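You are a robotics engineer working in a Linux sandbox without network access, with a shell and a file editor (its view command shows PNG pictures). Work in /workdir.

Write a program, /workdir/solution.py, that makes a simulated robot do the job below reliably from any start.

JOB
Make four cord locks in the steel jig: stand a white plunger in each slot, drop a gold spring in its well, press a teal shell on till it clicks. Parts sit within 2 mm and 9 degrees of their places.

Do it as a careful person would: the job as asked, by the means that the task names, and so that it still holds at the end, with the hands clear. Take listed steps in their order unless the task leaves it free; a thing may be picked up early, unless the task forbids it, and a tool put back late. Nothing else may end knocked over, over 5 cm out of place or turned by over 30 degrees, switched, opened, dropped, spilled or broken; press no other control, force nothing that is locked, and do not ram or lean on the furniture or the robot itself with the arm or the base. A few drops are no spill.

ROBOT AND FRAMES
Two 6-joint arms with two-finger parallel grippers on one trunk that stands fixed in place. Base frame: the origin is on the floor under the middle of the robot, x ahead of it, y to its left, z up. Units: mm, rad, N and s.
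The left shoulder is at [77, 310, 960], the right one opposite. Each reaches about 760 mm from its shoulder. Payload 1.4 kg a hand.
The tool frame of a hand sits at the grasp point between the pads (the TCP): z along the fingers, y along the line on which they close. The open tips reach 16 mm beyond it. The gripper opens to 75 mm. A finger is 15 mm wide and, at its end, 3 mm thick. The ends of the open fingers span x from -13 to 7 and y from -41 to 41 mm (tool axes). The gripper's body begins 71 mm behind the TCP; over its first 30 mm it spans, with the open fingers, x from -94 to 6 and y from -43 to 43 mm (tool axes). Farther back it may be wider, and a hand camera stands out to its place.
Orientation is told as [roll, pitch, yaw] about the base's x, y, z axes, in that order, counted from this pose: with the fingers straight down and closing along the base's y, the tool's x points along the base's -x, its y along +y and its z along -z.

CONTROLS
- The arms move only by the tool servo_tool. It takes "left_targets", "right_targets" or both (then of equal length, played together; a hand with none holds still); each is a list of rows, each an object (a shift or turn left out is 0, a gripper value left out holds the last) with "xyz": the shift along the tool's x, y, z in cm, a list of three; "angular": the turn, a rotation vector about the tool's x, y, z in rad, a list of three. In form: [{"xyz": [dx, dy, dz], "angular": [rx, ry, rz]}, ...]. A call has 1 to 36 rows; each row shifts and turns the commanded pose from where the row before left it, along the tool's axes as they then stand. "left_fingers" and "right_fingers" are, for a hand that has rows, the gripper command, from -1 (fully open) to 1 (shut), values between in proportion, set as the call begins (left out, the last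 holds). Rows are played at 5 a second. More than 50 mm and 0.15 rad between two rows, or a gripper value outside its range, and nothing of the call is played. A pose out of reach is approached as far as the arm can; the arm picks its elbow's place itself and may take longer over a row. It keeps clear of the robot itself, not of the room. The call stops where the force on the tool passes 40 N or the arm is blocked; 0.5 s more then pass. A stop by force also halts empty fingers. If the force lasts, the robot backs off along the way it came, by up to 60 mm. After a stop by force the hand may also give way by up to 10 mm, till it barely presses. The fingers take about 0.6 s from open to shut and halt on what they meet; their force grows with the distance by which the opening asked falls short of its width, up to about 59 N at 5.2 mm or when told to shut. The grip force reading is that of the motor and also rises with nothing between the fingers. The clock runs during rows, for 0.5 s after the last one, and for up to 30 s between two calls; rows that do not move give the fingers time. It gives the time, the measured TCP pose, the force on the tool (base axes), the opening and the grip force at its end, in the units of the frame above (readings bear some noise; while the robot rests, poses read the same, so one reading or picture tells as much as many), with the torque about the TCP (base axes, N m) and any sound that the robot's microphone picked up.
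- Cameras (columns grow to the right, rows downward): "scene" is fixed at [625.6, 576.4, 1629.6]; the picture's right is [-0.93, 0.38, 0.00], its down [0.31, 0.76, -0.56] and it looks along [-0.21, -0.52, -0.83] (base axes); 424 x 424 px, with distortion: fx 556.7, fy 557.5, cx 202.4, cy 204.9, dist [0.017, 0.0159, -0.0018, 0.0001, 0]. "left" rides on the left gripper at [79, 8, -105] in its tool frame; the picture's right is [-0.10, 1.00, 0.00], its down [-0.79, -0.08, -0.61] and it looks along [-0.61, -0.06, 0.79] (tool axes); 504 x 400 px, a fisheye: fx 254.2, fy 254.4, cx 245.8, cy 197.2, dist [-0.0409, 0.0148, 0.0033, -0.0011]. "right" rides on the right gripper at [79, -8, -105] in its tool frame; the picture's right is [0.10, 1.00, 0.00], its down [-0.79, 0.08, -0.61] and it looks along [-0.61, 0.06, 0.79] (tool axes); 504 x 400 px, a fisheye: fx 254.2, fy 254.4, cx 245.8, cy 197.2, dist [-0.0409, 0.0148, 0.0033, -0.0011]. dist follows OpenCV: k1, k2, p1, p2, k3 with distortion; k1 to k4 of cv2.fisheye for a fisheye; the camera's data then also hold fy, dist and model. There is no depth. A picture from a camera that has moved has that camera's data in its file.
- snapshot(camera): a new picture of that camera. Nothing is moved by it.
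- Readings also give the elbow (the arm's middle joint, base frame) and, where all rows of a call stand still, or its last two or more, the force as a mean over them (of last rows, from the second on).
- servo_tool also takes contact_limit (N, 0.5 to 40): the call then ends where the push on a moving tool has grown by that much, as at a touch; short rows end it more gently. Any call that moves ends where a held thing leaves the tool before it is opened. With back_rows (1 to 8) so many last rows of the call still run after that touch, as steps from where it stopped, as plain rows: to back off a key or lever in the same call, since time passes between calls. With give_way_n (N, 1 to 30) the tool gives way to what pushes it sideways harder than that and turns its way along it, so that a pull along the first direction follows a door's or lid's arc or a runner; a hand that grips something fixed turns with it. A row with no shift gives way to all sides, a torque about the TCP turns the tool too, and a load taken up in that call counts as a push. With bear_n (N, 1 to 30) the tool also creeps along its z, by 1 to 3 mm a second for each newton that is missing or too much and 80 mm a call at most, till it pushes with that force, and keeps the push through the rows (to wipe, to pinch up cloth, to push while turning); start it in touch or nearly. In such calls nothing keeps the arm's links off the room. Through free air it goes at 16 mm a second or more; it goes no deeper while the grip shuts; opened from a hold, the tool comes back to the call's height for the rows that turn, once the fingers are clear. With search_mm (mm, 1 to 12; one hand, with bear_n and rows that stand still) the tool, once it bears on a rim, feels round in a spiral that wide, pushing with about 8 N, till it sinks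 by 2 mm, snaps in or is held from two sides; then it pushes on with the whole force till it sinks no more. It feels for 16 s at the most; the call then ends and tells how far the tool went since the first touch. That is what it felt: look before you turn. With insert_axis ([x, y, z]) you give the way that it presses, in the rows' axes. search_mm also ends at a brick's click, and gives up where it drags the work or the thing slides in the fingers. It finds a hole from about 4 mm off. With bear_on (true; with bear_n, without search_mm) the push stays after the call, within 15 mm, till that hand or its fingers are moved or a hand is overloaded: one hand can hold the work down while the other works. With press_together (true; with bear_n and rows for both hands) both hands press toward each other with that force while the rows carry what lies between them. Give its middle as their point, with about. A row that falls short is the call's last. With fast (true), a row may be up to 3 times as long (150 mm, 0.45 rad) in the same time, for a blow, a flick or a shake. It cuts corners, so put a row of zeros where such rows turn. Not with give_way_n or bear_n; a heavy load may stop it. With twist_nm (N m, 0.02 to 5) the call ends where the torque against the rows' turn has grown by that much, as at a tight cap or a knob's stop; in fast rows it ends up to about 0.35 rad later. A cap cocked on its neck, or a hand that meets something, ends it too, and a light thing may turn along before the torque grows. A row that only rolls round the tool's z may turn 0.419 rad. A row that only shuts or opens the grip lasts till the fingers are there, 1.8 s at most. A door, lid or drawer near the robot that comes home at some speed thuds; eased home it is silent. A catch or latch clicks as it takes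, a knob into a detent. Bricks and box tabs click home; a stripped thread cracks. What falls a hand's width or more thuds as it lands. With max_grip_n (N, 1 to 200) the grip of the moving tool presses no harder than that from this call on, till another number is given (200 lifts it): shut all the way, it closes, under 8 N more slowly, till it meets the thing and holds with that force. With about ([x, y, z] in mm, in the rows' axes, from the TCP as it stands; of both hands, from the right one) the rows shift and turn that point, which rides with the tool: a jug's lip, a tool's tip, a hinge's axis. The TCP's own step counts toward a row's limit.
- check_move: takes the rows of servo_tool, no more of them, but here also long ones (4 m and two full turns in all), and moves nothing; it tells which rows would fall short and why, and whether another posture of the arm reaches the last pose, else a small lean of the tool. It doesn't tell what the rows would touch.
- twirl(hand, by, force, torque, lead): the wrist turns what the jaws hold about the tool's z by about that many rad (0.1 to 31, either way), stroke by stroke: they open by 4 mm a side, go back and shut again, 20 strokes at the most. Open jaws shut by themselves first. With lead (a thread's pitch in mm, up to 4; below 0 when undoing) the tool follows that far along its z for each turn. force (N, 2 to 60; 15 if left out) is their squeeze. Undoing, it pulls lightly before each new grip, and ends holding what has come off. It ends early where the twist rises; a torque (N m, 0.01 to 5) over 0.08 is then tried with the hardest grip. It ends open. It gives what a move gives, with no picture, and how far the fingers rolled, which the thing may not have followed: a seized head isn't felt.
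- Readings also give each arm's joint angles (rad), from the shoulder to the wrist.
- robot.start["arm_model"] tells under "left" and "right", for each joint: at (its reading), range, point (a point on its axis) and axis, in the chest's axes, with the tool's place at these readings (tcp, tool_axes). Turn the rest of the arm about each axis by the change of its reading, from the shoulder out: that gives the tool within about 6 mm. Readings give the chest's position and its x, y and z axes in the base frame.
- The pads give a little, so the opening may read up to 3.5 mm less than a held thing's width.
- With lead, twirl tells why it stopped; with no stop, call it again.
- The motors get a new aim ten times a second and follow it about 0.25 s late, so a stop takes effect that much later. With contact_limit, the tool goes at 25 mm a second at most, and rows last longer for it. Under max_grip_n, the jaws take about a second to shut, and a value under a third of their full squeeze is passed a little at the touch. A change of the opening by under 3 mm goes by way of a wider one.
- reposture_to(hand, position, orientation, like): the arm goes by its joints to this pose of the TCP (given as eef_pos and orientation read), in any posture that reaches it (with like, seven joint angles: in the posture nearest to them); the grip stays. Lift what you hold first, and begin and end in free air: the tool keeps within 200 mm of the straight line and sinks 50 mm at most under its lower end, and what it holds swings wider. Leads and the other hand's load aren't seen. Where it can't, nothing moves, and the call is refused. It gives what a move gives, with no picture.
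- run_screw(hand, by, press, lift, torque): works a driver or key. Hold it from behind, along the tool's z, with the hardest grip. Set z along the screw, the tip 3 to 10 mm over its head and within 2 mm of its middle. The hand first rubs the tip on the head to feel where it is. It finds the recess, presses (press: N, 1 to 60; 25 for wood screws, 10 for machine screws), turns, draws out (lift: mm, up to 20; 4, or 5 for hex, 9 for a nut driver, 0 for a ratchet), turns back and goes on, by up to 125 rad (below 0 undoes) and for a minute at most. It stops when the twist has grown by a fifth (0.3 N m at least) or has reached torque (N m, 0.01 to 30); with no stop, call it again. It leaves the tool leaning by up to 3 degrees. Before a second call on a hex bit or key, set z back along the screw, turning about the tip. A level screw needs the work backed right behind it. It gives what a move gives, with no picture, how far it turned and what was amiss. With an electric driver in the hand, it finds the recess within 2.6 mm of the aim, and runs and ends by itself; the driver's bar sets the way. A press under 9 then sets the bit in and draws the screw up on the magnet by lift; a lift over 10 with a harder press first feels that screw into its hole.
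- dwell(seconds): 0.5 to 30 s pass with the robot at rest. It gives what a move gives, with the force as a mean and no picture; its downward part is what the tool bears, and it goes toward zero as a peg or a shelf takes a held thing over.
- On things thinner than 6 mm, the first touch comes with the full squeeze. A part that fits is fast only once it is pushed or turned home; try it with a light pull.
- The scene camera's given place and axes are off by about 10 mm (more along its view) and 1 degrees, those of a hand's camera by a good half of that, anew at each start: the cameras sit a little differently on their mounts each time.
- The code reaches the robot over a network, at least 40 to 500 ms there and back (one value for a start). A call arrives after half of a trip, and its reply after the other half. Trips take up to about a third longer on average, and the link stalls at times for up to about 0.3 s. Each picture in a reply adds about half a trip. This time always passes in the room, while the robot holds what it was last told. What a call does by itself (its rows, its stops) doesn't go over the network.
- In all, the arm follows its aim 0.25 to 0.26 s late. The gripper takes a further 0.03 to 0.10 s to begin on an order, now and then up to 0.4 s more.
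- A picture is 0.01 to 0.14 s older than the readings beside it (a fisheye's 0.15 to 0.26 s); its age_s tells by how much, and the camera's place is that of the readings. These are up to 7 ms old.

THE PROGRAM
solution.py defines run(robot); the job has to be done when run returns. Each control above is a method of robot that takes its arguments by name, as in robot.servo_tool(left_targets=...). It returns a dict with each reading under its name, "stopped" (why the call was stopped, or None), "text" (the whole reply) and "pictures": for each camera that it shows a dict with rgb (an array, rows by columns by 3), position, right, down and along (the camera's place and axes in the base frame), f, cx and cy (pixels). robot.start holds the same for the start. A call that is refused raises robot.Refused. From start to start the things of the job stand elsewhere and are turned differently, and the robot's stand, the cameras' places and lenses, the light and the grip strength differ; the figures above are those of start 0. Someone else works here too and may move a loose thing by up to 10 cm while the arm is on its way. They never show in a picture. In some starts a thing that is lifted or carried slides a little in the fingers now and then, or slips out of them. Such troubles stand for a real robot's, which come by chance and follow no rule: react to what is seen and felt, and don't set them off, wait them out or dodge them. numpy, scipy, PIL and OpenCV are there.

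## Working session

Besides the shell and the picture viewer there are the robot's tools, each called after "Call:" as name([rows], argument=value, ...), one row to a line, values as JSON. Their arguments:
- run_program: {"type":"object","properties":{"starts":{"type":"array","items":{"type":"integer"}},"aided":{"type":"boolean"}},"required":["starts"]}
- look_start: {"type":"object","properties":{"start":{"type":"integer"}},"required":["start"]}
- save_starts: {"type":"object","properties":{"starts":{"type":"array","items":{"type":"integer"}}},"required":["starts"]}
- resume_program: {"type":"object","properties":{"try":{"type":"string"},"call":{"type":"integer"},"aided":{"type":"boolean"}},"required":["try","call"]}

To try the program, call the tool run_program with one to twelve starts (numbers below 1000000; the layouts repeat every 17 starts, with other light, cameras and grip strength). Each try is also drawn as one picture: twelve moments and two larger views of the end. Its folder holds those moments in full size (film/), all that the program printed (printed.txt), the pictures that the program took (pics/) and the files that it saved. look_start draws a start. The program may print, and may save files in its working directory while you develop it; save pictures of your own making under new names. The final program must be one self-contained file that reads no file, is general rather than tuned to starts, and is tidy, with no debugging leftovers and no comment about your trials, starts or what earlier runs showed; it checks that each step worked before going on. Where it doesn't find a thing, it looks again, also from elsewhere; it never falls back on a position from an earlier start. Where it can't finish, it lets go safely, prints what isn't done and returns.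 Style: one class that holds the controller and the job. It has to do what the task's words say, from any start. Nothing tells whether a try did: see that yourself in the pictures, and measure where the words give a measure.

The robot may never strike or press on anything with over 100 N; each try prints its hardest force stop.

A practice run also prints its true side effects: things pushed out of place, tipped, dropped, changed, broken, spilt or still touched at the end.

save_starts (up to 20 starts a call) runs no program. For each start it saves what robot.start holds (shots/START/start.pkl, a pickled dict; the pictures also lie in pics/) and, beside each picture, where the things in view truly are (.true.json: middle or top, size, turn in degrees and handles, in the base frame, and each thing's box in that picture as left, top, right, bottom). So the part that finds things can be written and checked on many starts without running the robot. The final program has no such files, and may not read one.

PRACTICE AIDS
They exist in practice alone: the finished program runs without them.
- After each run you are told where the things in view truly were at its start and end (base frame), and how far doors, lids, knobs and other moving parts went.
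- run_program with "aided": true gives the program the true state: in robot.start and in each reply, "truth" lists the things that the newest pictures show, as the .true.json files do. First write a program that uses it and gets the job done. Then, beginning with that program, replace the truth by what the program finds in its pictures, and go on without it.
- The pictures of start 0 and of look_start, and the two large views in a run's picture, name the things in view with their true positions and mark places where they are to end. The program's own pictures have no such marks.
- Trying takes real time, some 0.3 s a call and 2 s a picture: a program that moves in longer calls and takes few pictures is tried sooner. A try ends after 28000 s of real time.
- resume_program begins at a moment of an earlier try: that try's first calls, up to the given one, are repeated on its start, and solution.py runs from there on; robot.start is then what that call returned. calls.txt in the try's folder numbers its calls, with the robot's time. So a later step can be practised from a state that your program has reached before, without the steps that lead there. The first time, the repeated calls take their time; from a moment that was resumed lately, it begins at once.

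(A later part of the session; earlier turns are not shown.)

View /workdir/pics/m.png

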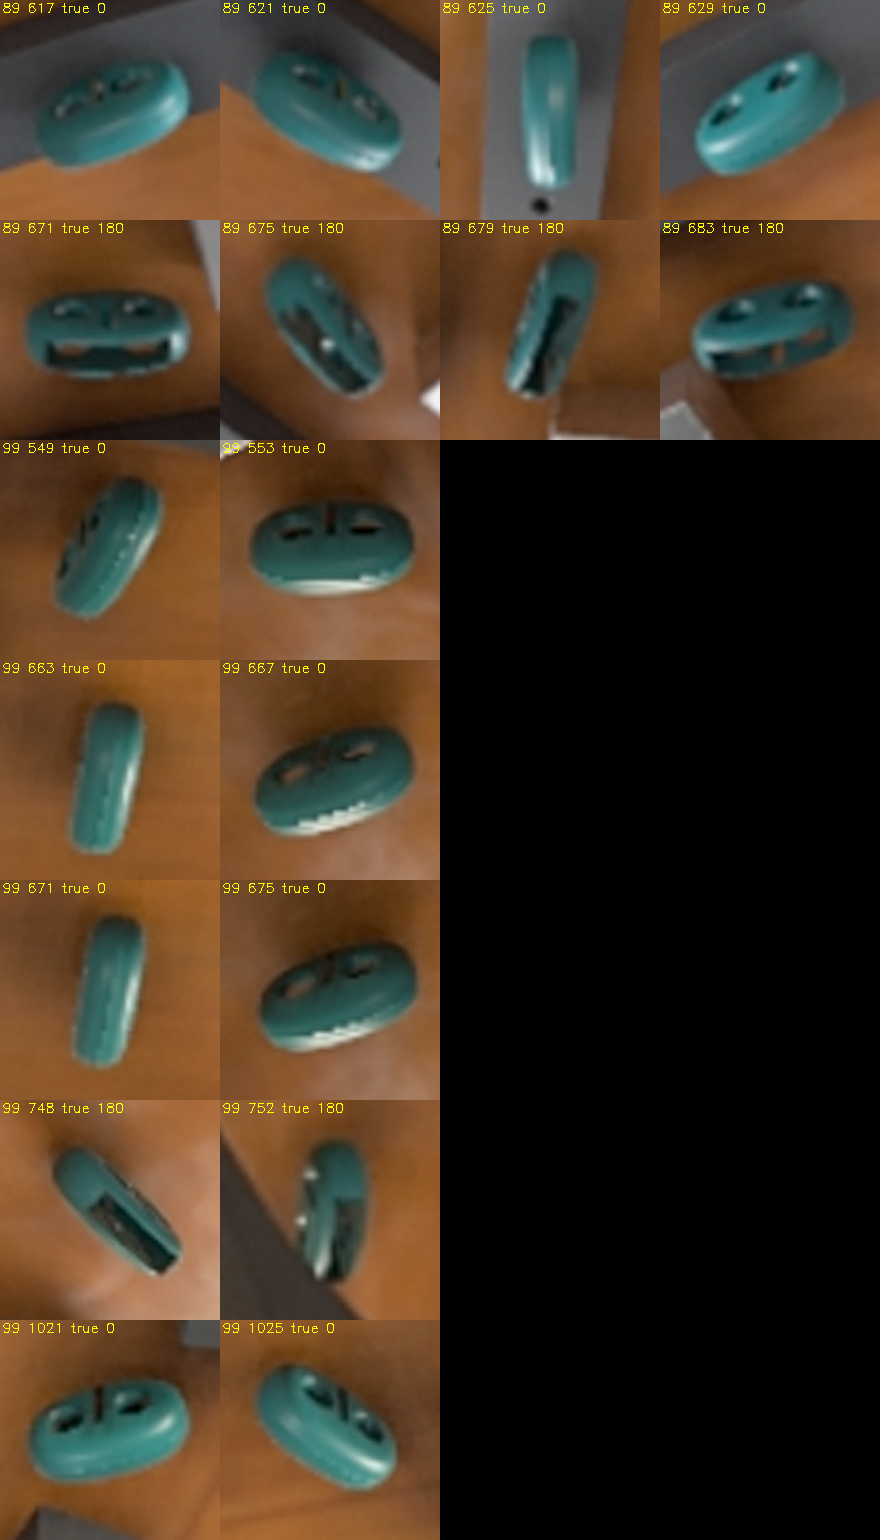

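```bash
cd /workdir && ls && wc -l src/*.py && cat src/a_head.py src/b_core.py
```

```text
build.sh
cs_pl.pkl
dev.py
drops.py
e1.py
e2.py
e3.py
ed.py
errs.py
ev.py
ev2.py
find.pkl
find_old.pkl
insp.py
job.py
kin.py
lay.py
lay2.py
lay3.py
lg.sh
match.pkl
mk.sh
mont.py
o1.py
o2.py
o3.py
o4.py
o_a.txt
o_b.txt
off.py
pics
r20.pkl
reach.py
runs
s1.py
s10.py
s11.py
s12.py
s13.py
s14.py
s15.py
s16.py
s17.py
s18.py
s19.py
s2.py
s3.py
s4.py
s5.py
s6.py
s7.py
s8.py
s9.py
shots
solution.py
src
src_bak1
src_bak2
src_bak3
src_bak4
start0
t1.py
t10.py
t11.py
t12.py
t13.py
t14.py
t15.py
t16.py
t17.py
t18.py
t19.py
t2.py
t20.py
t21.py
t22.py
t23.py
t24.py
t25.py
t26.py
t27.py
t28.py
t29.py
t3.py
t30.py
t31.py
t4.py
t5.py
t6.py
t7.py
t8.py
t9.py
v1.py
v2.py
v3.py
v4.py
vis.py
x1.py
x10.py
x2.py
x3.py
x4.py
x5.py
x6.py
x7.py
x8.py
x9.py
xbase.py
xcommon.py
  235 src/a_head.py
  117 src/b_core.py
  125 src/c_vision.py
  110 src/d_filter.py
  122 src/e_search.py
  217 src/e_z_loose.py
  124 src/f_motion.py
  124 src/g_plan.py
  374 src/h_steps.py
 1548 total
"""Assemble four cord locks in the steel jig, guided by the hand cameras.

Lengths are in mm and angles in rad. A pose is a pair (position, 3x3 axes). "Read" poses are what
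the motors report; "true" poses are the filter's estimate of where the hand really is.
"""
from contextlib import suppress
from functools import cache, partial
from itertools import permutations, product
from types import SimpleNamespace

import cv2
import numpy as np
from scipy import ndimage
from scipy.spatial import Delaunay
from scipy.spatial.transform import Rotation

HANDS = ("left", "right")
SIDE = {"left": 1.0, "right": -1.0}
JOINTS = [0, 1, 3, 4, 5, 6]
UP = np.array([0.0, 0.0, 1.0])
BOX = np.array([[-0.5, -0.5, 0.0], [0.5, 0.5, 1.0]])  # corners of a unit box that stands on the origin
FINGERS_DOWN = np.diag([-1.0, 1.0, -1.0])
MAX_OPENING = 75.0
TIP = 16.0  # how far the fingertips reach beyond the TCP
GRIP = np.array([1.0, 0.0, 13.0])  # the point between the fingertips by which a part is held
TRAVEL = 128.0  # height of the TCP over the table between fixtures
TILT = SimpleNamespace(least=-0.58, easy=0.17, most=0.93)  # beyond these ends the gripper meets the table
TILTS = (TILT.least, -0.35, -0.15, 0.0, TILT.easy, 0.26, 0.35, 0.44, 0.53, 0.61, 0.68, 0.76, 0.84)  # tilting lengthens the reach
TRUNK = SimpleNamespace(low=160.0, high=135.0, step=100.0)  # the least x of the gripper, under and over a step in height
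ELBOW = SimpleNamespace(least=0.55, travel=0.8, good=1.05)  # a nearly straight arm is unsteady
TABLE_GUESS = 740.0  # only the starting value of the filter

# Length, width, height, and the places of the slots or pockets.
POCKETS = [(x, y) for x in (-30.0, 30.0) for y in (-24.0, 24.0)]
FIXTURES = {
    "jig": (188.0, 44.0, 20.6, [(x, 0.0) for x in (-69.0, -23.0, 23.0, 69.0)]),
    "plunger": (110.0, 84.0, 18.0, POCKETS),
    "spring": (140.0, 30.0, 18.0, [(x, 0.0) for x in (-54.0, -18.0, 18.0, 54.0)]),
    "shell": (110.0, 84.0, 18.0, POCKETS),
}

# Length, width and height of a part, and the depth of its pocket.
PARTS = {"plunger": (26.0, 6.0, 19.0, 6.0), "spring": (4.0, 4.0, 16.0, 6.0), "shell": (35.0, 11.0, 24.0, 7.0)}
SEATED = {"plunger": -5.5, "spring": 2.4, "shell": 0.2}  # height of a fitted part's foot over the jig's top
ENTRY = {"plunger": 0.0, "spring": 13.5, "shell": 18.4}  # the same height where it begins to go on
RELEASE = {"plunger": -5.5, "spring": 10.0, "shell": 0.2}  # and where it is let go
# Where a part is held, over its foot: by its faces, and by its ends, where the fingers must pass its round shoulders.
GRIP_HEIGHT = {"plunger": (14.0, 14.0), "spring": (13.5, 13.5), "shell": (18.0, 15.0)}
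# By how much the fingers open wider than a part and are set off its middle: as a rule, then where space is tight.
LEEWAYS = ((11.0, 0.0), (11.0, 4.5), (11.0, -4.5), (4.0, 0.0), (4.0, 4.5), (4.0, -4.5))
REGRIP = 1.5  # the cost of setting a part down and gripping it anew
# Aims at a slot, ahead of the hand and to its side, in the order in which they are tried.
PECKS = ((0, 0), (0, 0), (1.5, 0), (0, 1), (0, -1), (-1.5, 0), (3, 0), (-3, 0), (0, 2), (0, -2), (4.5, 0), (-4.5, 0))

# How square a part's outline is, the radius of its rim, and its dark openings: for each the way that
# it faces, its middle, and two steps from there to the lighter material around it.
SHAPES = {
    "plunger": (4.5, 0.7, [((0, y, 0), (x, 3 * y, 3.4), (4.6, 0, 0), (0, 0, 4.6)) for x in (-7.3, 7.3) for y in (-1, 1)]
                + [((0, 0, 1), (0, 0, 9.0), (4.5, 0, 0), (7, 0, 0))]),
    "spring": (6.0, 0.5, []),
    "shell": (2.6, 4.0, [((0, y, 0), (x, 5 * y, 0), (5.2, 0, 0), (0, 0, 5.2)) for x in (-7.3, 7.3) for y in (-1, 1)]
              + [((0, y, 0), (0, 5 * y, z), (2.5, 0, 0), (3.5, 0, 0)) for z in (-5.5, -7.5) for y in (-1, 1)]
              + [((0, 0, -1), (x, 0, -11), (0, 4.8, 0), (4, 4.8, 0)) for x in (-6, 0, 6)]),
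}
EDGE_TRUST = {"plunger": 0.9, "spring": 0.15, "shell": 0.4}  # how much a loose part's outline counts beside its colour
LIKENESS = {"plunger": 1.2, "spring": 0.3, "shell": 0.8}  # the score from which pictures show a part
SEEN = {"spring": 0.2, "shell": 0.6}  # the same for one picture of a fitted part; a plunger is checked by its depth
PATIENCE = 16  # steps that are spent on one part

FLIPS = np.outer([0, np.pi], np.eye(6)[5])  # a trial pose as it is, and with head and foot exchanged
CHART = 900  # the charts of the table reach this far ahead and to either side
CLUTTER = 80.0  # the greatest height that is allowed for other things on the table

# Places (x, y, z) and headings from which the left hand looks over the table; the right one mirrors them.
LOOKOUTS = ((300, 280, 900, 0.2), (400, 200, 880, 0.0), (330, 60, 880, -0.5), (260, 60, 900, 0.3))
MORE_LOOKOUTS = ((470, 200, 900, -0.5), (480, 290, 900, 0.0), (470, 80, 900, 0.3), (400, 340, 900, -0.8),
                 (350, 180, 900, 0.8), (280, 180, 900, -0.8), (420, 0, 900, -0.9), (450, 160, 950, 0.0))
SLOT = (28.5, 8.5)  # mouth of a slot in the jig
SIGHT = 480.0  # farthest distance at which a fixture is measured

# A fixture's top edges, foot edges and slot edges: their weights, and by how many pixels blur and
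# glare may shift them outward, all alike and side by side.
EDGE_WEIGHT = (1.0, 0.1, 0.5)
EDGE_BIAS = ((0.4, 0.15), (0.5, 0.5), (0.5, 0.4))

# Filter state: for each arm its camera mount, joint offsets, sag and a local remainder;
# then x, y and yaw of each fixture, and the table's height.
ARM_SPREAD = np.r_[[2.0] * 3, [0.008] * 3, [0.03] * 6, [0.01] * 4, [0.8] * 3, [0.004] * 3]
ARM_STATE = {"left": np.arange(0, 22), "right": np.arange(22, 44)}
FIXTURE_STATE = {name: np.arange(44 + 3 * i, 47 + 3 * i) for i, name in enumerate(FIXTURES)}
TABLE_STATE = 56


def turn(vector):
    """Rotation matrix of a rotation vector."""
    return cv2.Rodrigues(np.asarray(vector, float))[0]


def turn_of(matrix):
    """Rotation vector of a rotation matrix."""
    return Rotation.from_matrix(matrix).as_rotvec()


def tool_axes(heading, tilt=0.0):
    """Fingers down, the camera looking toward heading, the tips swung that way by tilt."""
    return turn(heading * UP) @ turn([0.0, -tilt, 0.0]) @ FINGERS_DOWN


def grip_pose(point, heading, tilt):
    """The tool's pose that has its gripping point here."""
    axes = tool_axes(heading, tilt)
    return point - axes @ GRIP, axes


def raised(pose, height):
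    return pose[0] + height * UP, pose[1]


def unit(vectors):
    return vectors / (np.linalg.norm(vectors, axis=-1, keepdims=True) + 1e-12)


def compose(frame, pose):
    """A pose that is told in a frame, in that frame's own surroundings."""
    return frame[0] + frame[1] @ pose[0], frame[1] @ pose[1]


def relative(pose, frame):
    """A pose told in another pose's frame."""
    return frame[1].T @ (pose[0] - frame[0]), frame[1].T @ pose[1]


def distance(pose, other):
    """How far apart two poses are, with a turn counted at a lever of 200 mm."""
    return np.linalg.norm(pose[0] - other[0]) + 200 * np.linalg.norm(turn_of(pose[1] @ other[1].T))


def outline(length, width, step=4.0):
    """Points on a level rectangle about the origin, with their tangents and outward normals."""
    points, tangents, normals = [], [], []
    for axis, half, offset in ((0, length / 2, width / 2), (1, width / 2, length / 2)):
        for sign in (-1.0, 1.0):
            tangent, normal = np.eye(3)[axis], sign * np.eye(3)[1 - axis]
            for along in np.linspace(2 - half, half - 2, max(2, int(2 * half / step))):
                points.append(along * tangent + offset * normal)
                tangents.append(tangent)
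                normals.append(normal)
    return np.array(points), np.array(tangents), np.array(normals)


@cache
def part_shape(name, count=20):
    """A part as a flat ring with tangents, widened by a ball and by a thickness, and the points of its openings."""
    (length, width, height, _), (squareness, rounding, openings) = PARTS[name], SHAPES[name]
    angles = np.linspace(0, 2 * np.pi, 2000)
    curve = np.c_[np.cos(angles), 0 * angles, np.sin(angles)]
    curve = np.sign(curve) * np.abs(curve) ** (2 / squareness) * (np.array([length, width, height]) / 2 - rounding)
    way = np.cumsum(np.linalg.norm(np.diff(curve, axis=0), axis=1))
    index = np.searchsorted(way, (np.arange(count) + 0.5) * way[-1] / count)
    marks = [(facing, middle, *np.add(middle, steps), *np.subtract(middle, steps)) for facing, middle, *steps in openings]
    return (curve[index], unit(curve[index + 1] - curve[index]), rounding, np.array([0, width / 2 - rounding, 0]),
            np.reshape(marks, (-1, 6, 3)))


def extent(name, direction):
    """How far a part reaches from its middle in a direction that is told in its own axes."""
    ring, _, rounding, flat, _ = part_shape(name)
    return (ring @ direction).max() + abs(flat @ direction) + rounding


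def heading_of(vector):
    return np.arctan2(vector[1], vector[0])


def trial_pose(trial):
    """The pose of a trial, which holds a part's middle, then its yaw, lean and spin."""
    return trial[:3], Rotation.from_euler("ZXY", trial[3:]).as_matrix()


def finger_thickness(z):
    """Thickness of a finger's front face at the tool's z."""
    return np.interp(z, [-55.0, -13.0, TIP], [24.4, 6.5, 1.3])


def finger_back(z):
    """The tool's x of a finger's sloping back at the tool's z; its front is at 7."""
    return np.interp(z, [-71.0, TIP], [-94.0, -6.0])


@cache
def gripper_shape(opening):
    """Points on the fingers, the gripper's body and its camera, with a margin that grows outward."""
    fingers = [(x, sign * (opening / 2 + y), z) for z in np.r_[TIP:-14:-3, -20:-72:-10]
               for x in np.linspace(finger_back(z), 7, 7) for y in (0, finger_thickness(z) + 0.7) for sign in (-1, 1)]
    body = product(np.linspace(-98, 8, 8), np.linspace(-46, 46, 11), (-51, -71, -105))
    camera = [(x, y, z) for x, z in ((30, -105), (50, -105), (66, -92), (79, -92), (90, -105), (92, -118))
              for y in np.linspace(-24, 24, 7)]
    return np.array([*fingers, *body, *camera]) * [1.04, 1.04, 1.0]


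def sample(image, pixels):
    """Bilinear samples of an image at an array of (column, row) pairs."""
    flat = np.asarray(pixels, np.float32).reshape(-1, pixels.shape[-2], 2)
    values = cv2.remap(image, flat[..., 0], flat[..., 1], cv2.INTER_LINEAR, borderMode=cv2.BORDER_REPLICATE)
    return values.reshape(pixels.shape[:-1] + image.shape[2:])


def edge_field(image, blur):
    """Doubled direction of the colour edges as two channels; weak edges count less."""
    smooth = cv2.GaussianBlur(image, (0, 0), blur)
    gx, gy = (cv2.Sobel(smooth, cv2.CV_32F, dx, 1 - dx) / 8 for dx in (1, 0))
    xx, yy, xy = (gx * gx).sum(-1), (gy * gy).sum(-1), (gx * gy).sum(-1)
    return np.stack([xx - yy, 2 * xy], -1) / (xx + yy + 30.0)[..., None]


def part_colour(name, colours, plate):
    """Which of these colours may be the named part's, seen against a plate of that colour."""
    red, green, blue = np.moveaxis(colours * (plate.mean() + 20) / (plate + 20), -1, 0)
    if name == "shell":
        return (green > 1.3 * red + 10) & (blue > red + 8) & (green > 0.8 * blue)
    if name == "spring":
        return (green > 1.25 * blue + 8) & (red > 0.9 * green) & (green > 0.68 * red)
    return (np.minimum(red, blue) > plate.mean() + 20) & (blue > 0.7 * red)


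class Setback(Exception):
    """A step that did not work out."""
    steps = 1


class Impasse(Setback):
    """A setback that is unlikely to pass by trying again."""
    steps = 4


class CordLockJob:
    def __init__(self, robot):
        self.robot = robot
        self.reading = robot.start
        self.arms = {hand: self.build_arm(hand) for hand in HANDS}
        self.state = np.zeros(TABLE_STATE + 1)
        self.state[TABLE_STATE] = TABLE_GUESS
        self.spread = np.diag(np.r_[ARM_SPREAD, ARM_SPREAD, np.ones(12), 6.0] ** 2)
        self.found, self.overviews = set(), []
        self.clutter = self.relief = None
        self.stages = [0] * 4
        self.stock = {name: [0, 1, 2, 3] for name in PARTS}
        self.stray = None  # about where a part is that is in no pocket, slot or hand
        self.setbacks, self.random = 0, np.random.default_rng(0)

    # ---------------------------------------------------------------- kinematics

    def build_arm(self, hand):
        start = self.robot.start
        model, chest = start["arm_model"][hand], np.array(start["chest position"])
        arm = SimpleNamespace(
            at=np.array(model["at"])[JOINTS], limits=np.array(model["range"])[JOINTS],
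            points=np.array(model["point"])[JOINTS] + chest, axes=unit(np.array(model["axis"])[JOINTS]),
            tool=(np.array(model["tcp"]) + chest, Rotation.from_matrix(np.array(model["tool_axes"]).T).as_matrix()))
        (tcp, axes), joint_axes, arm.upright = self.chain(arm, np.array([0, 0, 1, 1, 1, 0]) * np.pi / 2)
        arm.limits[2, 0] = ELBOW.least
        arm.signs = np.sign([joint_axes[0, 2], joint_axes[4, 0], joint_axes[5, 2]])
        arm.wrist = axes.T @ (np.r_[arm.upright[5, :2], arm.upright[4, 2]] - tcp)
        arm.held = arm.last_view = None
        arm.command = position, axes = self.read_pose(hand)
        picture = start["pictures"][hand]
        camera_axes = Rotation.from_matrix(np.array([picture[key] for key in ("right", "down", "along")]).T)
        arm.mount = axes.T @ (picture["position"] - position), axes.T @ camera_axes.as_matrix()
        return arm

    @staticmethod
    def chain(arm, angles):
        """The tool's pose at these joint angles, with each joint's axis and a point on it."""
        axes, shift, joint_axes, points = np.eye(3), np.zeros(3), [], []
        for axis, point, change in zip(arm.axes, arm.points, angles - arm.at):
            joint_axes.append(axes @ axis)
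            points.append(axes @ point + shift)
            step = turn(axis * change)
            shift, axes = shift + axes @ (point - step @ point), axes @ step
        return (axes @ arm.tool[0] + shift, axes @ arm.tool[1]), np.array(joint_axes), np.array(points)

    def solve(self, hand, pose):
        """Joint angles for a pose, and the margin (rad) to the nearest limit; below 0 if out of reach."""
        arm = self.arms[hand]
        base, shoulder, elbow, wrist, knuckle = arm.upright[:5]
        centre = pose[0] + pose[1] @ arm.wrist - base
        azimuth = np.arctan2(centre[1], centre[0])
        pitch, roll, spin = Rotation.from_matrix(turn(-azimuth * UP) @ pose[1] @ FINGERS_DOWN).as_euler("YXZ")
        drop, forearm = wrist[2] - knuckle[2], wrist - elbow
        out = np.hypot(*centre[:2]) - (shoulder[0] - base[0]) + drop * np.sin(pitch)
        up = centre[2] + base[2] - shoulder[2] + drop * np.cos(pitch)
        upper, lower = elbow[2] - shoulder[2], np.linalg.norm(forearm)
        cosine = (out ** 2 + up ** 2 - upper ** 2 - lower ** 2) / (2 * upper * lower)
        bend = np.arccos(np.clip(cosine, -1, 1))
        lean = np.arctan2(out, up) - np.arctan2(lower * np.sin(bend), upper + lower * np.cos(bend))
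        fold = bend + np.arctan2(forearm[2], forearm[0])
        angles = np.array([azimuth * arm.signs[0], lean, fold, np.pi + pitch - lean - fold,
                           np.pi / 2 + roll * arm.signs[1], spin * arm.signs[2]])
        return angles, np.min(np.r_[angles - arm.limits[:, 0], arm.limits[:, 1] - angles]) - 0.03 - max(0.0, cosine - 1)

    def read_pose(self, hand):
        axes = Rotation.from_euler("xyz", self.reading[hand + "_orientation"]).as_matrix() @ FINGERS_DOWN
        return np.array(self.reading[hand + "_eef_pos"], float), axes

    def posture(self, hand, read):
        """Joint angles of a read pose, and the weight's leverage on the four joints that sag."""
        angles = self.solve(hand, read)[0]
        (tcp, axes), joint_axes, points = self.chain(self.arms[hand], angles)
        weights = ((points[2], 1.5, 2), (points[3], 1.0, 3), (tcp + axes @ [-44.0, 0.0, -120.0], 1.0, 6))
        levers = [sum(mass * (centre - points[j]) for centre, mass, link in weights if link > j) for j in range(1, 5)]
        return angles, (np.cross(levers, -UP) * joint_axes[1:5]).sum(1) / 100

    def tool_at(self, hand, posture, state):
        """True pose of the tool in a posture, for one value of the filter's state."""
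        errors = state[ARM_STATE[hand]]
        angles = posture[0] + errors[6:12] + np.r_[0, errors[12:16] * posture[1], 0]
        position, axes = compose(self.chain(self.arms[hand], angles)[0], (errors[:3], turn(errors[3:6])))
        return position + errors[16:19], turn(errors[19:22]) @ axes

    def camera_at(self, hand, posture, state):
        return compose(self.tool_at(hand, posture, state), self.arms[hand].mount)

    def true_pose(self, hand, read=None):
        return self.tool_at(hand, self.posture(hand, read or self.read_pose(hand)), self.state)

    def read_for(self, hand, true):
        """What the motors will read when the tool truly has this pose."""
        read = true
        for _ in range(4):
            position, axes = self.true_pose(hand, read)
            model_position, model_axes = self.chain(self.arms[hand], self.solve(hand, read)[0])[0]
            read = model_position + true[0] - position, true[1] @ axes.T @ model_axes
        return read

    # ---------------------------------------------------------------- fixtures

    def fixture_pose(self, name, state=None):
        """Middle of a fixture's top face, and its axes."""
        state = self.state if state is None else state
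        x, y, yaw = state[FIXTURE_STATE[name]]
        return np.array([x, y, state[TABLE_STATE] + FIXTURES[name][2]]), turn(yaw * UP)

    def seat(self, name, index, height=0.0):
        """The point this high over the mouth of a slot or pocket."""
        centre, axes = self.fixture_pose(name)
        return centre + axes @ np.r_[FIXTURES[name][3][index], height]

    def loosen(self, name, shift, angle):
        """Allow for a fixture having been nudged."""
        index = FIXTURE_STATE[name]
        self.spread[index, index] += np.array([shift, shift, angle]) ** 2
```

```bash
cd /workdir && cat src/c_vision.py src/d_filter.py
```

```text
    # ---------------------------------------------------------------- pictures

    def make_view(self, hand, picture):
        read = self.read_pose(hand)
        view = SimpleNamespace(
            hand=hand, image=np.asarray(picture["rgb"], np.float32), read=read, posture=self.posture(hand, read),
            opening=self.reading[hand + "_opening"], focal=np.array([picture["f"], picture["fy"]]),
            centre=np.array([picture["cx"], picture["cy"]]), dist=np.array(picture["dist"]), matched=set(), seen={})
        self.mask_gripper(view)
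        return view

    @staticmethod
    def project(view, camera, points):
        """Fisheye pixels of points, for a camera pose in the same frame."""
        local = (points - camera[0]) @ camera[1]
        radius = np.hypot(local[..., 0], local[..., 1]) + 1e-9
        angle = np.arctan2(radius, local[..., 2])
        angle = angle * np.polyval(np.r_[view.dist[::-1], 1.0], angle ** 2)
        return local[..., :2] * (angle / radius)[..., None] * view.focal + view.centre

    @staticmethod
    def rays(view, camera, pixels):
        plane = (np.asarray(pixels, float) - view.centre) / view.focal
        radius = np.linalg.norm(plane, axis=-1, keepdims=True) + 1e-9
        angle = radius
        for _ in range(6):
            angle = radius / np.polyval(np.r_[view.dist[::-1], 1.0], angle ** 2)
        return np.concatenate([plane / radius * np.sin(angle), np.cos(angle)], -1) @ camera[1].T

    def fill_hull(self, mask, view, camera, points, value=0, margin=0):
        hull = cv2.convexHull(np.round(self.project(view, camera, np.array(points)) * 8).astype(np.int32))
        cv2.fillConvexPoly(mask, hull, value, shift=3)
        if margin:
            cv2.polylines(mask, [hull], True, value, 2 * margin + 1, shift=3)

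    def mask_gripper(self, view):
        """Mark the pixels that show the room, not the gripper or the lens's rim."""
        view.free = np.zeros(view.image.shape[:2], np.uint8)
        cv2.circle(view.free, tuple(int(c) for c in view.centre), 262, 1, -1)
        view.free[[0, 1, -2, -1]] = view.free[:, [0, 1, -2, -1]] = 0
        camera = self.arms[view.hand].mount
        for sign in (-1, 1):
            for levels in ((TIP, -13.0), (-13.0, -55.0)):
                corners = [(x, sign * (view.opening / 2 + y), z) for z in levels for x in (7.0, finger_back(z))
                           for y in (0.0, finger_thickness(z))]
                self.fill_hull(view.free, view, camera, corners, margin=3)
        wide = max(50.0, view.opening / 2 + 26)
        body = [(x, y, z) for x in (8.0, -90.0) for y in np.linspace(-wide, wide, 7) for z in (-54.0, -150.0)]
        self.fill_hull(view.free, view, camera, body, margin=3)
        if held := self.arms[view.hand].held:
            corners = np.mgrid[-0.5:1, -0.5:1, 0:2].reshape(3, -1).T * PARTS[held.name][:3]
            self.fill_hull(view.free, view, camera, held.pose[0] + corners @ held.pose[1].T, margin=3)

    @staticmethod
    def is_free(mask, pixels):
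        columns, rows = np.moveaxis(np.round(pixels).astype(int), -1, 0)
        return mask[np.clip(rows, 0, mask.shape[0] - 1), np.clip(columns, 0, mask.shape[1] - 1)] > 0

    def find_edges(self, view, camera, edges, reach):
        """For each edge point, the strongest colour step within reach pixels across the edge."""
        points, tangents, normals = edges
        pixels = self.project(view, camera, points)
        along = unit(self.project(view, camera, points + 0.1 * tangents) - pixels)
        across = along[:, ::-1] * [1, -1]
        across *= np.sign(((self.project(view, camera, points + 0.1 * normals) - pixels) * across).sum(1))[:, None]
        offsets = np.arange(-reach - 2, reach + 2.01, 0.25)
        line = pixels[:, None] + offsets[:, None] * across[:, None]
        profile = np.mean([sample(view.image, line + a * along[:, None]) for a in (-1.5, -0.5, 0.5, 1.5)], 0)
        slope = 4 * np.linalg.norm(ndimage.gaussian_filter1d(profile, 2.4, axis=1, order=1, mode="nearest"), axis=2)
        peaks = (slope >= np.roll(slope, 1, 1)) & (slope > np.roll(slope, -1, 1)) & (np.abs(offsets) <= reach)
        best = np.argmax(peaks * np.sqrt(slope) * np.exp(-0.5 * (offsets / reach) ** 2), 1)
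        rows, index = np.arange(len(best)), np.clip(best, 1, len(offsets) - 2)
        before, peak, after = (slope[rows, index + k] for k in (-1, 0, 1))
        offset = offsets[index] + 0.125 * (before - after) / np.minimum(before - 2 * peak + after, -1e-6)
        return pixels + np.where(best > 0, offset, 0)[:, None] * across, across, np.where(best > 0, peak, 0.0)

    def calibrate_fingers(self, views):
        """Place a hand's camera relative to its fingertips, from pictures at different openings."""
        arm = self.arms[views[0].hand]
        levels = np.r_[np.arange(12.0, -11, -2), np.arange(-17.0, -48, -4)]
        models = []
        for view in views:
            points, tangents, normals = [], [], []
            for sign in (-1, 1):
                for z in levels:
                    points.append((7.0, sign * (view.opening / 2 + finger_thickness(z)), z))
                    tangents.append((0.0, sign * (finger_thickness(z + 1) - finger_thickness(z)), 1.0))
                    normals.append((0.0, sign, 0.0))
                points += [(5.5, sign * (view.opening / 2 + 0.9), TIP)] * 3
                tangents += [(0.0, 1.0, 0.0)] * 3
                normals += [(1.0, 0.0, 1.0)] * 3
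            models.append([np.array(part, float) for part in (points, tangents, normals)])

        def mount(change):
            return turn(change[3:]) @ (arm.mount[0] + change[:3]), turn(change[3:]) @ arm.mount[1]

        steps = np.arange(-15.0, 15.1, 1.0)
        shifts = np.stack(np.meshgrid(steps, steps, steps[::2]), -1).reshape(-1, 3) @ arm.mount[1].T
        score = -np.linalg.norm(shifts, axis=1) * 0.002
        for view, (points, tangents, _) in zip(views, models):
            along = self.project(view, arm.mount, points + tangents) - self.project(view, arm.mount, points)
            angle = 2 * np.arctan2(along[:, 0], -along[:, 1])
            field = sample(edge_field(view.image, 1.0), self.project(view, arm.mount, points - shifts[:, None]))
            score = score + (field[..., 0] * np.cos(angle) + field[..., 1] * np.sin(angle)).mean(1) / len(views)
        change, prior = np.r_[shifts[np.argmax(score)], 0, 0, 0], np.diag(1 / np.repeat([8.0, 0.008], 3) ** 2)
        for reach in (4, 3, 2, 2):
            marks = [self.find_edges(view, mount(change), model, reach) for view, model in zip(views, models)]
            strength = np.concatenate([np.minimum(mark[2] / 15, 1) ** 2 for mark in marks])

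            def misses(value):
                return np.concatenate([((self.project(view, mount(value), model[0]) - mark[0]) * mark[1]).sum(1)
                                       for view, model, mark in zip(views, models, marks)])

            for _ in range(3):
                miss = misses(change)
                slopes = np.stack([(misses(change + h) - miss) / h.sum() for h in np.diag([.01] * 3 + [1e-4] * 3)], 1)
                weighted = slopes.T * strength / (1 + (miss / (reach / 4)) ** 2) ** 2 / 0.5 ** 2
                change = change - np.linalg.solve(weighted @ slopes + prior, weighted @ miss + prior @ change)
        if np.mean((np.abs(misses(change)) < 0.8) & (strength > 0.1)) < 0.55:
            return False
        arm.mount = mount(change)
        for view in views:
            self.mask_gripper(view)
        return True

    # ---------------------------------------------------------------- filter

    def drift(self, view):
        """Forget the part of the arm's error that holds only near the last look."""
        arm, index = self.arms[view.hand], ARM_STATE[view.hand][16:]
        way = distance(view.read, arm.last_view.read) if arm.last_view else np.inf
        keep = 0.9 * np.exp(-way / 80)
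        load = max(2.5 if way < 5 and not arm.last_view.matched else 1.0, abs(self.push(view.hand)) / 4)
        self.state[index] *= keep
        self.spread[index] *= keep
        self.spread[:, index] *= keep
        self.spread[index, index] += (load ** 2 - keep ** 2) * ARM_SPREAD[16:] ** 2
        view.followed = arm.last_view.matched or arm.last_view.followed if way < 110 else set()
        arm.last_view = view

    def camera_on(self, view, name, state):
        """The camera's pose in a fixture's frame."""
        return relative(self.camera_at(view.hand, view.posture, state), self.fixture_pose(name, state))

    def standing(self, name):
        """The parts that stand in a fixture: their kinds, and their lower and upper corners in its frame."""
        if name == "jig":
            items = [(kind, slot, SEATED[kind]) for slot in range(4) for kind in list(PARTS)[:self.stages[slot]]]
        else:
            items = [(name, pocket, -PARTS[name][3]) for pocket in self.stock[name]]
        return [(kind, np.r_[FIXTURES[name][3][index], foot] + BOX * np.add(PARTS[kind][:3], [3, 3, 0]))
                for kind, index, foot in items]

    def visible_edges(self, view, name, camera):
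        """The points on a fixture's edges that the camera can see; the outer ones stand against the table."""
        length, width, height, seats = FIXTURES[name]
        points, tangents, normals = outline(length, width)
        face = view.focal[0] * height * ((camera[0] - points) * normals).sum(1) / ((camera[0] - points) ** 2).sum(1)
        thin = (face > 0.3) & (face < 5) & (name != "jig")
        top, foot = ~thin, thin | (face >= 5)
        parts = [(points[top], tangents[top], normals[top]), (points[foot] - height * UP, tangents[foot], normals[foot])]
        if name == "jig":
            points, tangents, normals = outline(*SLOT, step=2.0)
            for rim in (points + np.r_[seat, 0] for seat in seats):
                near = (unit(camera[0] - rim) * normals).sum(1) > 0.3
                parts.append((rim[near], tangents[near], normals[near]))
        edges = [np.concatenate([part[k] for part in parts]) for k in range(3)]
        kind = np.concatenate([np.full(len(part[0]), min(k, 2)) for k, part in enumerate(parts)])
        outer = kind == 1
        outer[:top.sum()] = face[top] < 5
        sides = np.c_[edges[2][:, :2] > 0, edges[2][:, :2] < 0]
        biases = np.hstack([np.c_[kind == k, sides * (kind == k)[:, None]] * np.repeat(EDGE_BIAS[k], [1, 4]) for k in range(3)])
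        sight = camera[0] - edges[0]
        away = np.linalg.norm(sight, axis=1)
        shown = self.is_free(view.free, self.project(view, camera, edges[0])) & (away < SIGHT)
        for _, corners in self.standing(name):
            enter, leave = np.sort((corners[:, None] - edges[0]) / (sight + 1e-9), 0)
            shown &= np.maximum(enter.max(1), 0) > leave.min(1)
        return SimpleNamespace(model=[part[shown] for part in edges], kind=kind[shown], outer=outer[shown],
                               nearness=np.minimum(1, 200 / away[shown]) ** 2, biases=biases[shown],
                               size=np.maximum(1, 200 / away[shown]).sum())

    def fit(self, view, name, guess, followed):
        """How well a fixture's edges match a picture, and the filter's state and spread that follow from them.

        Few edges will do for a fixture that has been followed from picture to picture.
        """
        index = np.r_[ARM_STATE[view.hand], FIXTURE_STATE[name], TABLE_STATE]
        state = self.state.copy()
        if guess is not None:
            state[index[-4:]] = guess

        def twist(value):
            position, axes = relative(self.camera_on(view, name, value), base)
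            return np.r_[position, turn_of(axes)]

        def misses(value):
            camera = base[0] + base[1] @ value[:3], base[1] @ turn(value[3:6])
            return ((self.project(view, camera, edges.model[0]) - marks) * across).sum(1) + biases @ value[6:]

        for reach in (7, 5, 3, 2, 3):
            base = self.camera_on(view, name, state)
            edges = self.visible_edges(view, name, base)
            weight, biases = np.array(EDGE_WEIGHT)[edges.kind] * edges.nearness, edges.biases
            if len(weight) < 16 or edges.size < 30 and not followed:
                return 0.0, None
            marks, across, strength = self.find_edges(view, base, edges.model, reach)
            value = np.zeros(6 + biases.shape[1])
            one, lift = np.eye(len(value)), np.zeros((len(value), len(state)))
            lift[:6, index] = np.stack([twist(state + 1e-4 * h) for h in np.eye(len(state))[index]], 1) / 1e-4
            expected, spread = lift @ (self.state - state), lift @ self.spread @ lift.T
            spread[6:, 6:] = one[6:, 6:]
            for scale in (reach / 2, reach / 4, reach / 6):
                miss = misses(value)
                slopes = np.c_[np.stack([misses(value + h) - miss for h in 1e-4 * one[:6]], 1) / 1e-4, biases]
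                weighted = slopes.T * weight * np.minimum(strength / 8, 1) ** 2 / (1 + (miss / scale) ** 2) ** 2 / 0.6 ** 2
                information = weighted @ slopes
                pull = np.linalg.solve(one + information @ spread, weighted @ (slopes @ (value - expected) - miss))
                value = expected + spread @ pull
            state = self.state + self.spread @ lift.T @ pull
        hits = (np.abs(misses(value)) < np.where(edges.kind == 1, 2.6, 1.5)) & (strength > np.where(edges.outer, 5.0, 2.5))
        counts = edges.nearness * [np.where(edges.outer, 1.0, np.where(hits, 0.7, 0.2)), np.where(edges.kind == 1, 0.3, 1.0)]
        ends, credit = edges.model[2][:, 0] != 0, 2.0 * followed
        match = np.min([((counts * hits) @ side + credit) / (counts @ side + credit + 0.3) for side in (ends, ~ends)], 0).max()
        surprise = np.sqrt(pull @ spread @ pull)
        view.seen.setdefault(name, []).append((match, surprise)); view.raw = edges, misses(value), strength, surprise
        gain = self.spread @ lift.T
        after = self.spread - gain @ np.linalg.solve(one + information @ spread, information) @ gain.T
        return match - 0.1 * max(0.0, surprise - 4), (state, (after + after.T) / 2)

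    def accept(self, fit, needed):
        if fit[0] >= needed:
            self.state, self.spread = fit[1]
        return fit[0] >= needed
```

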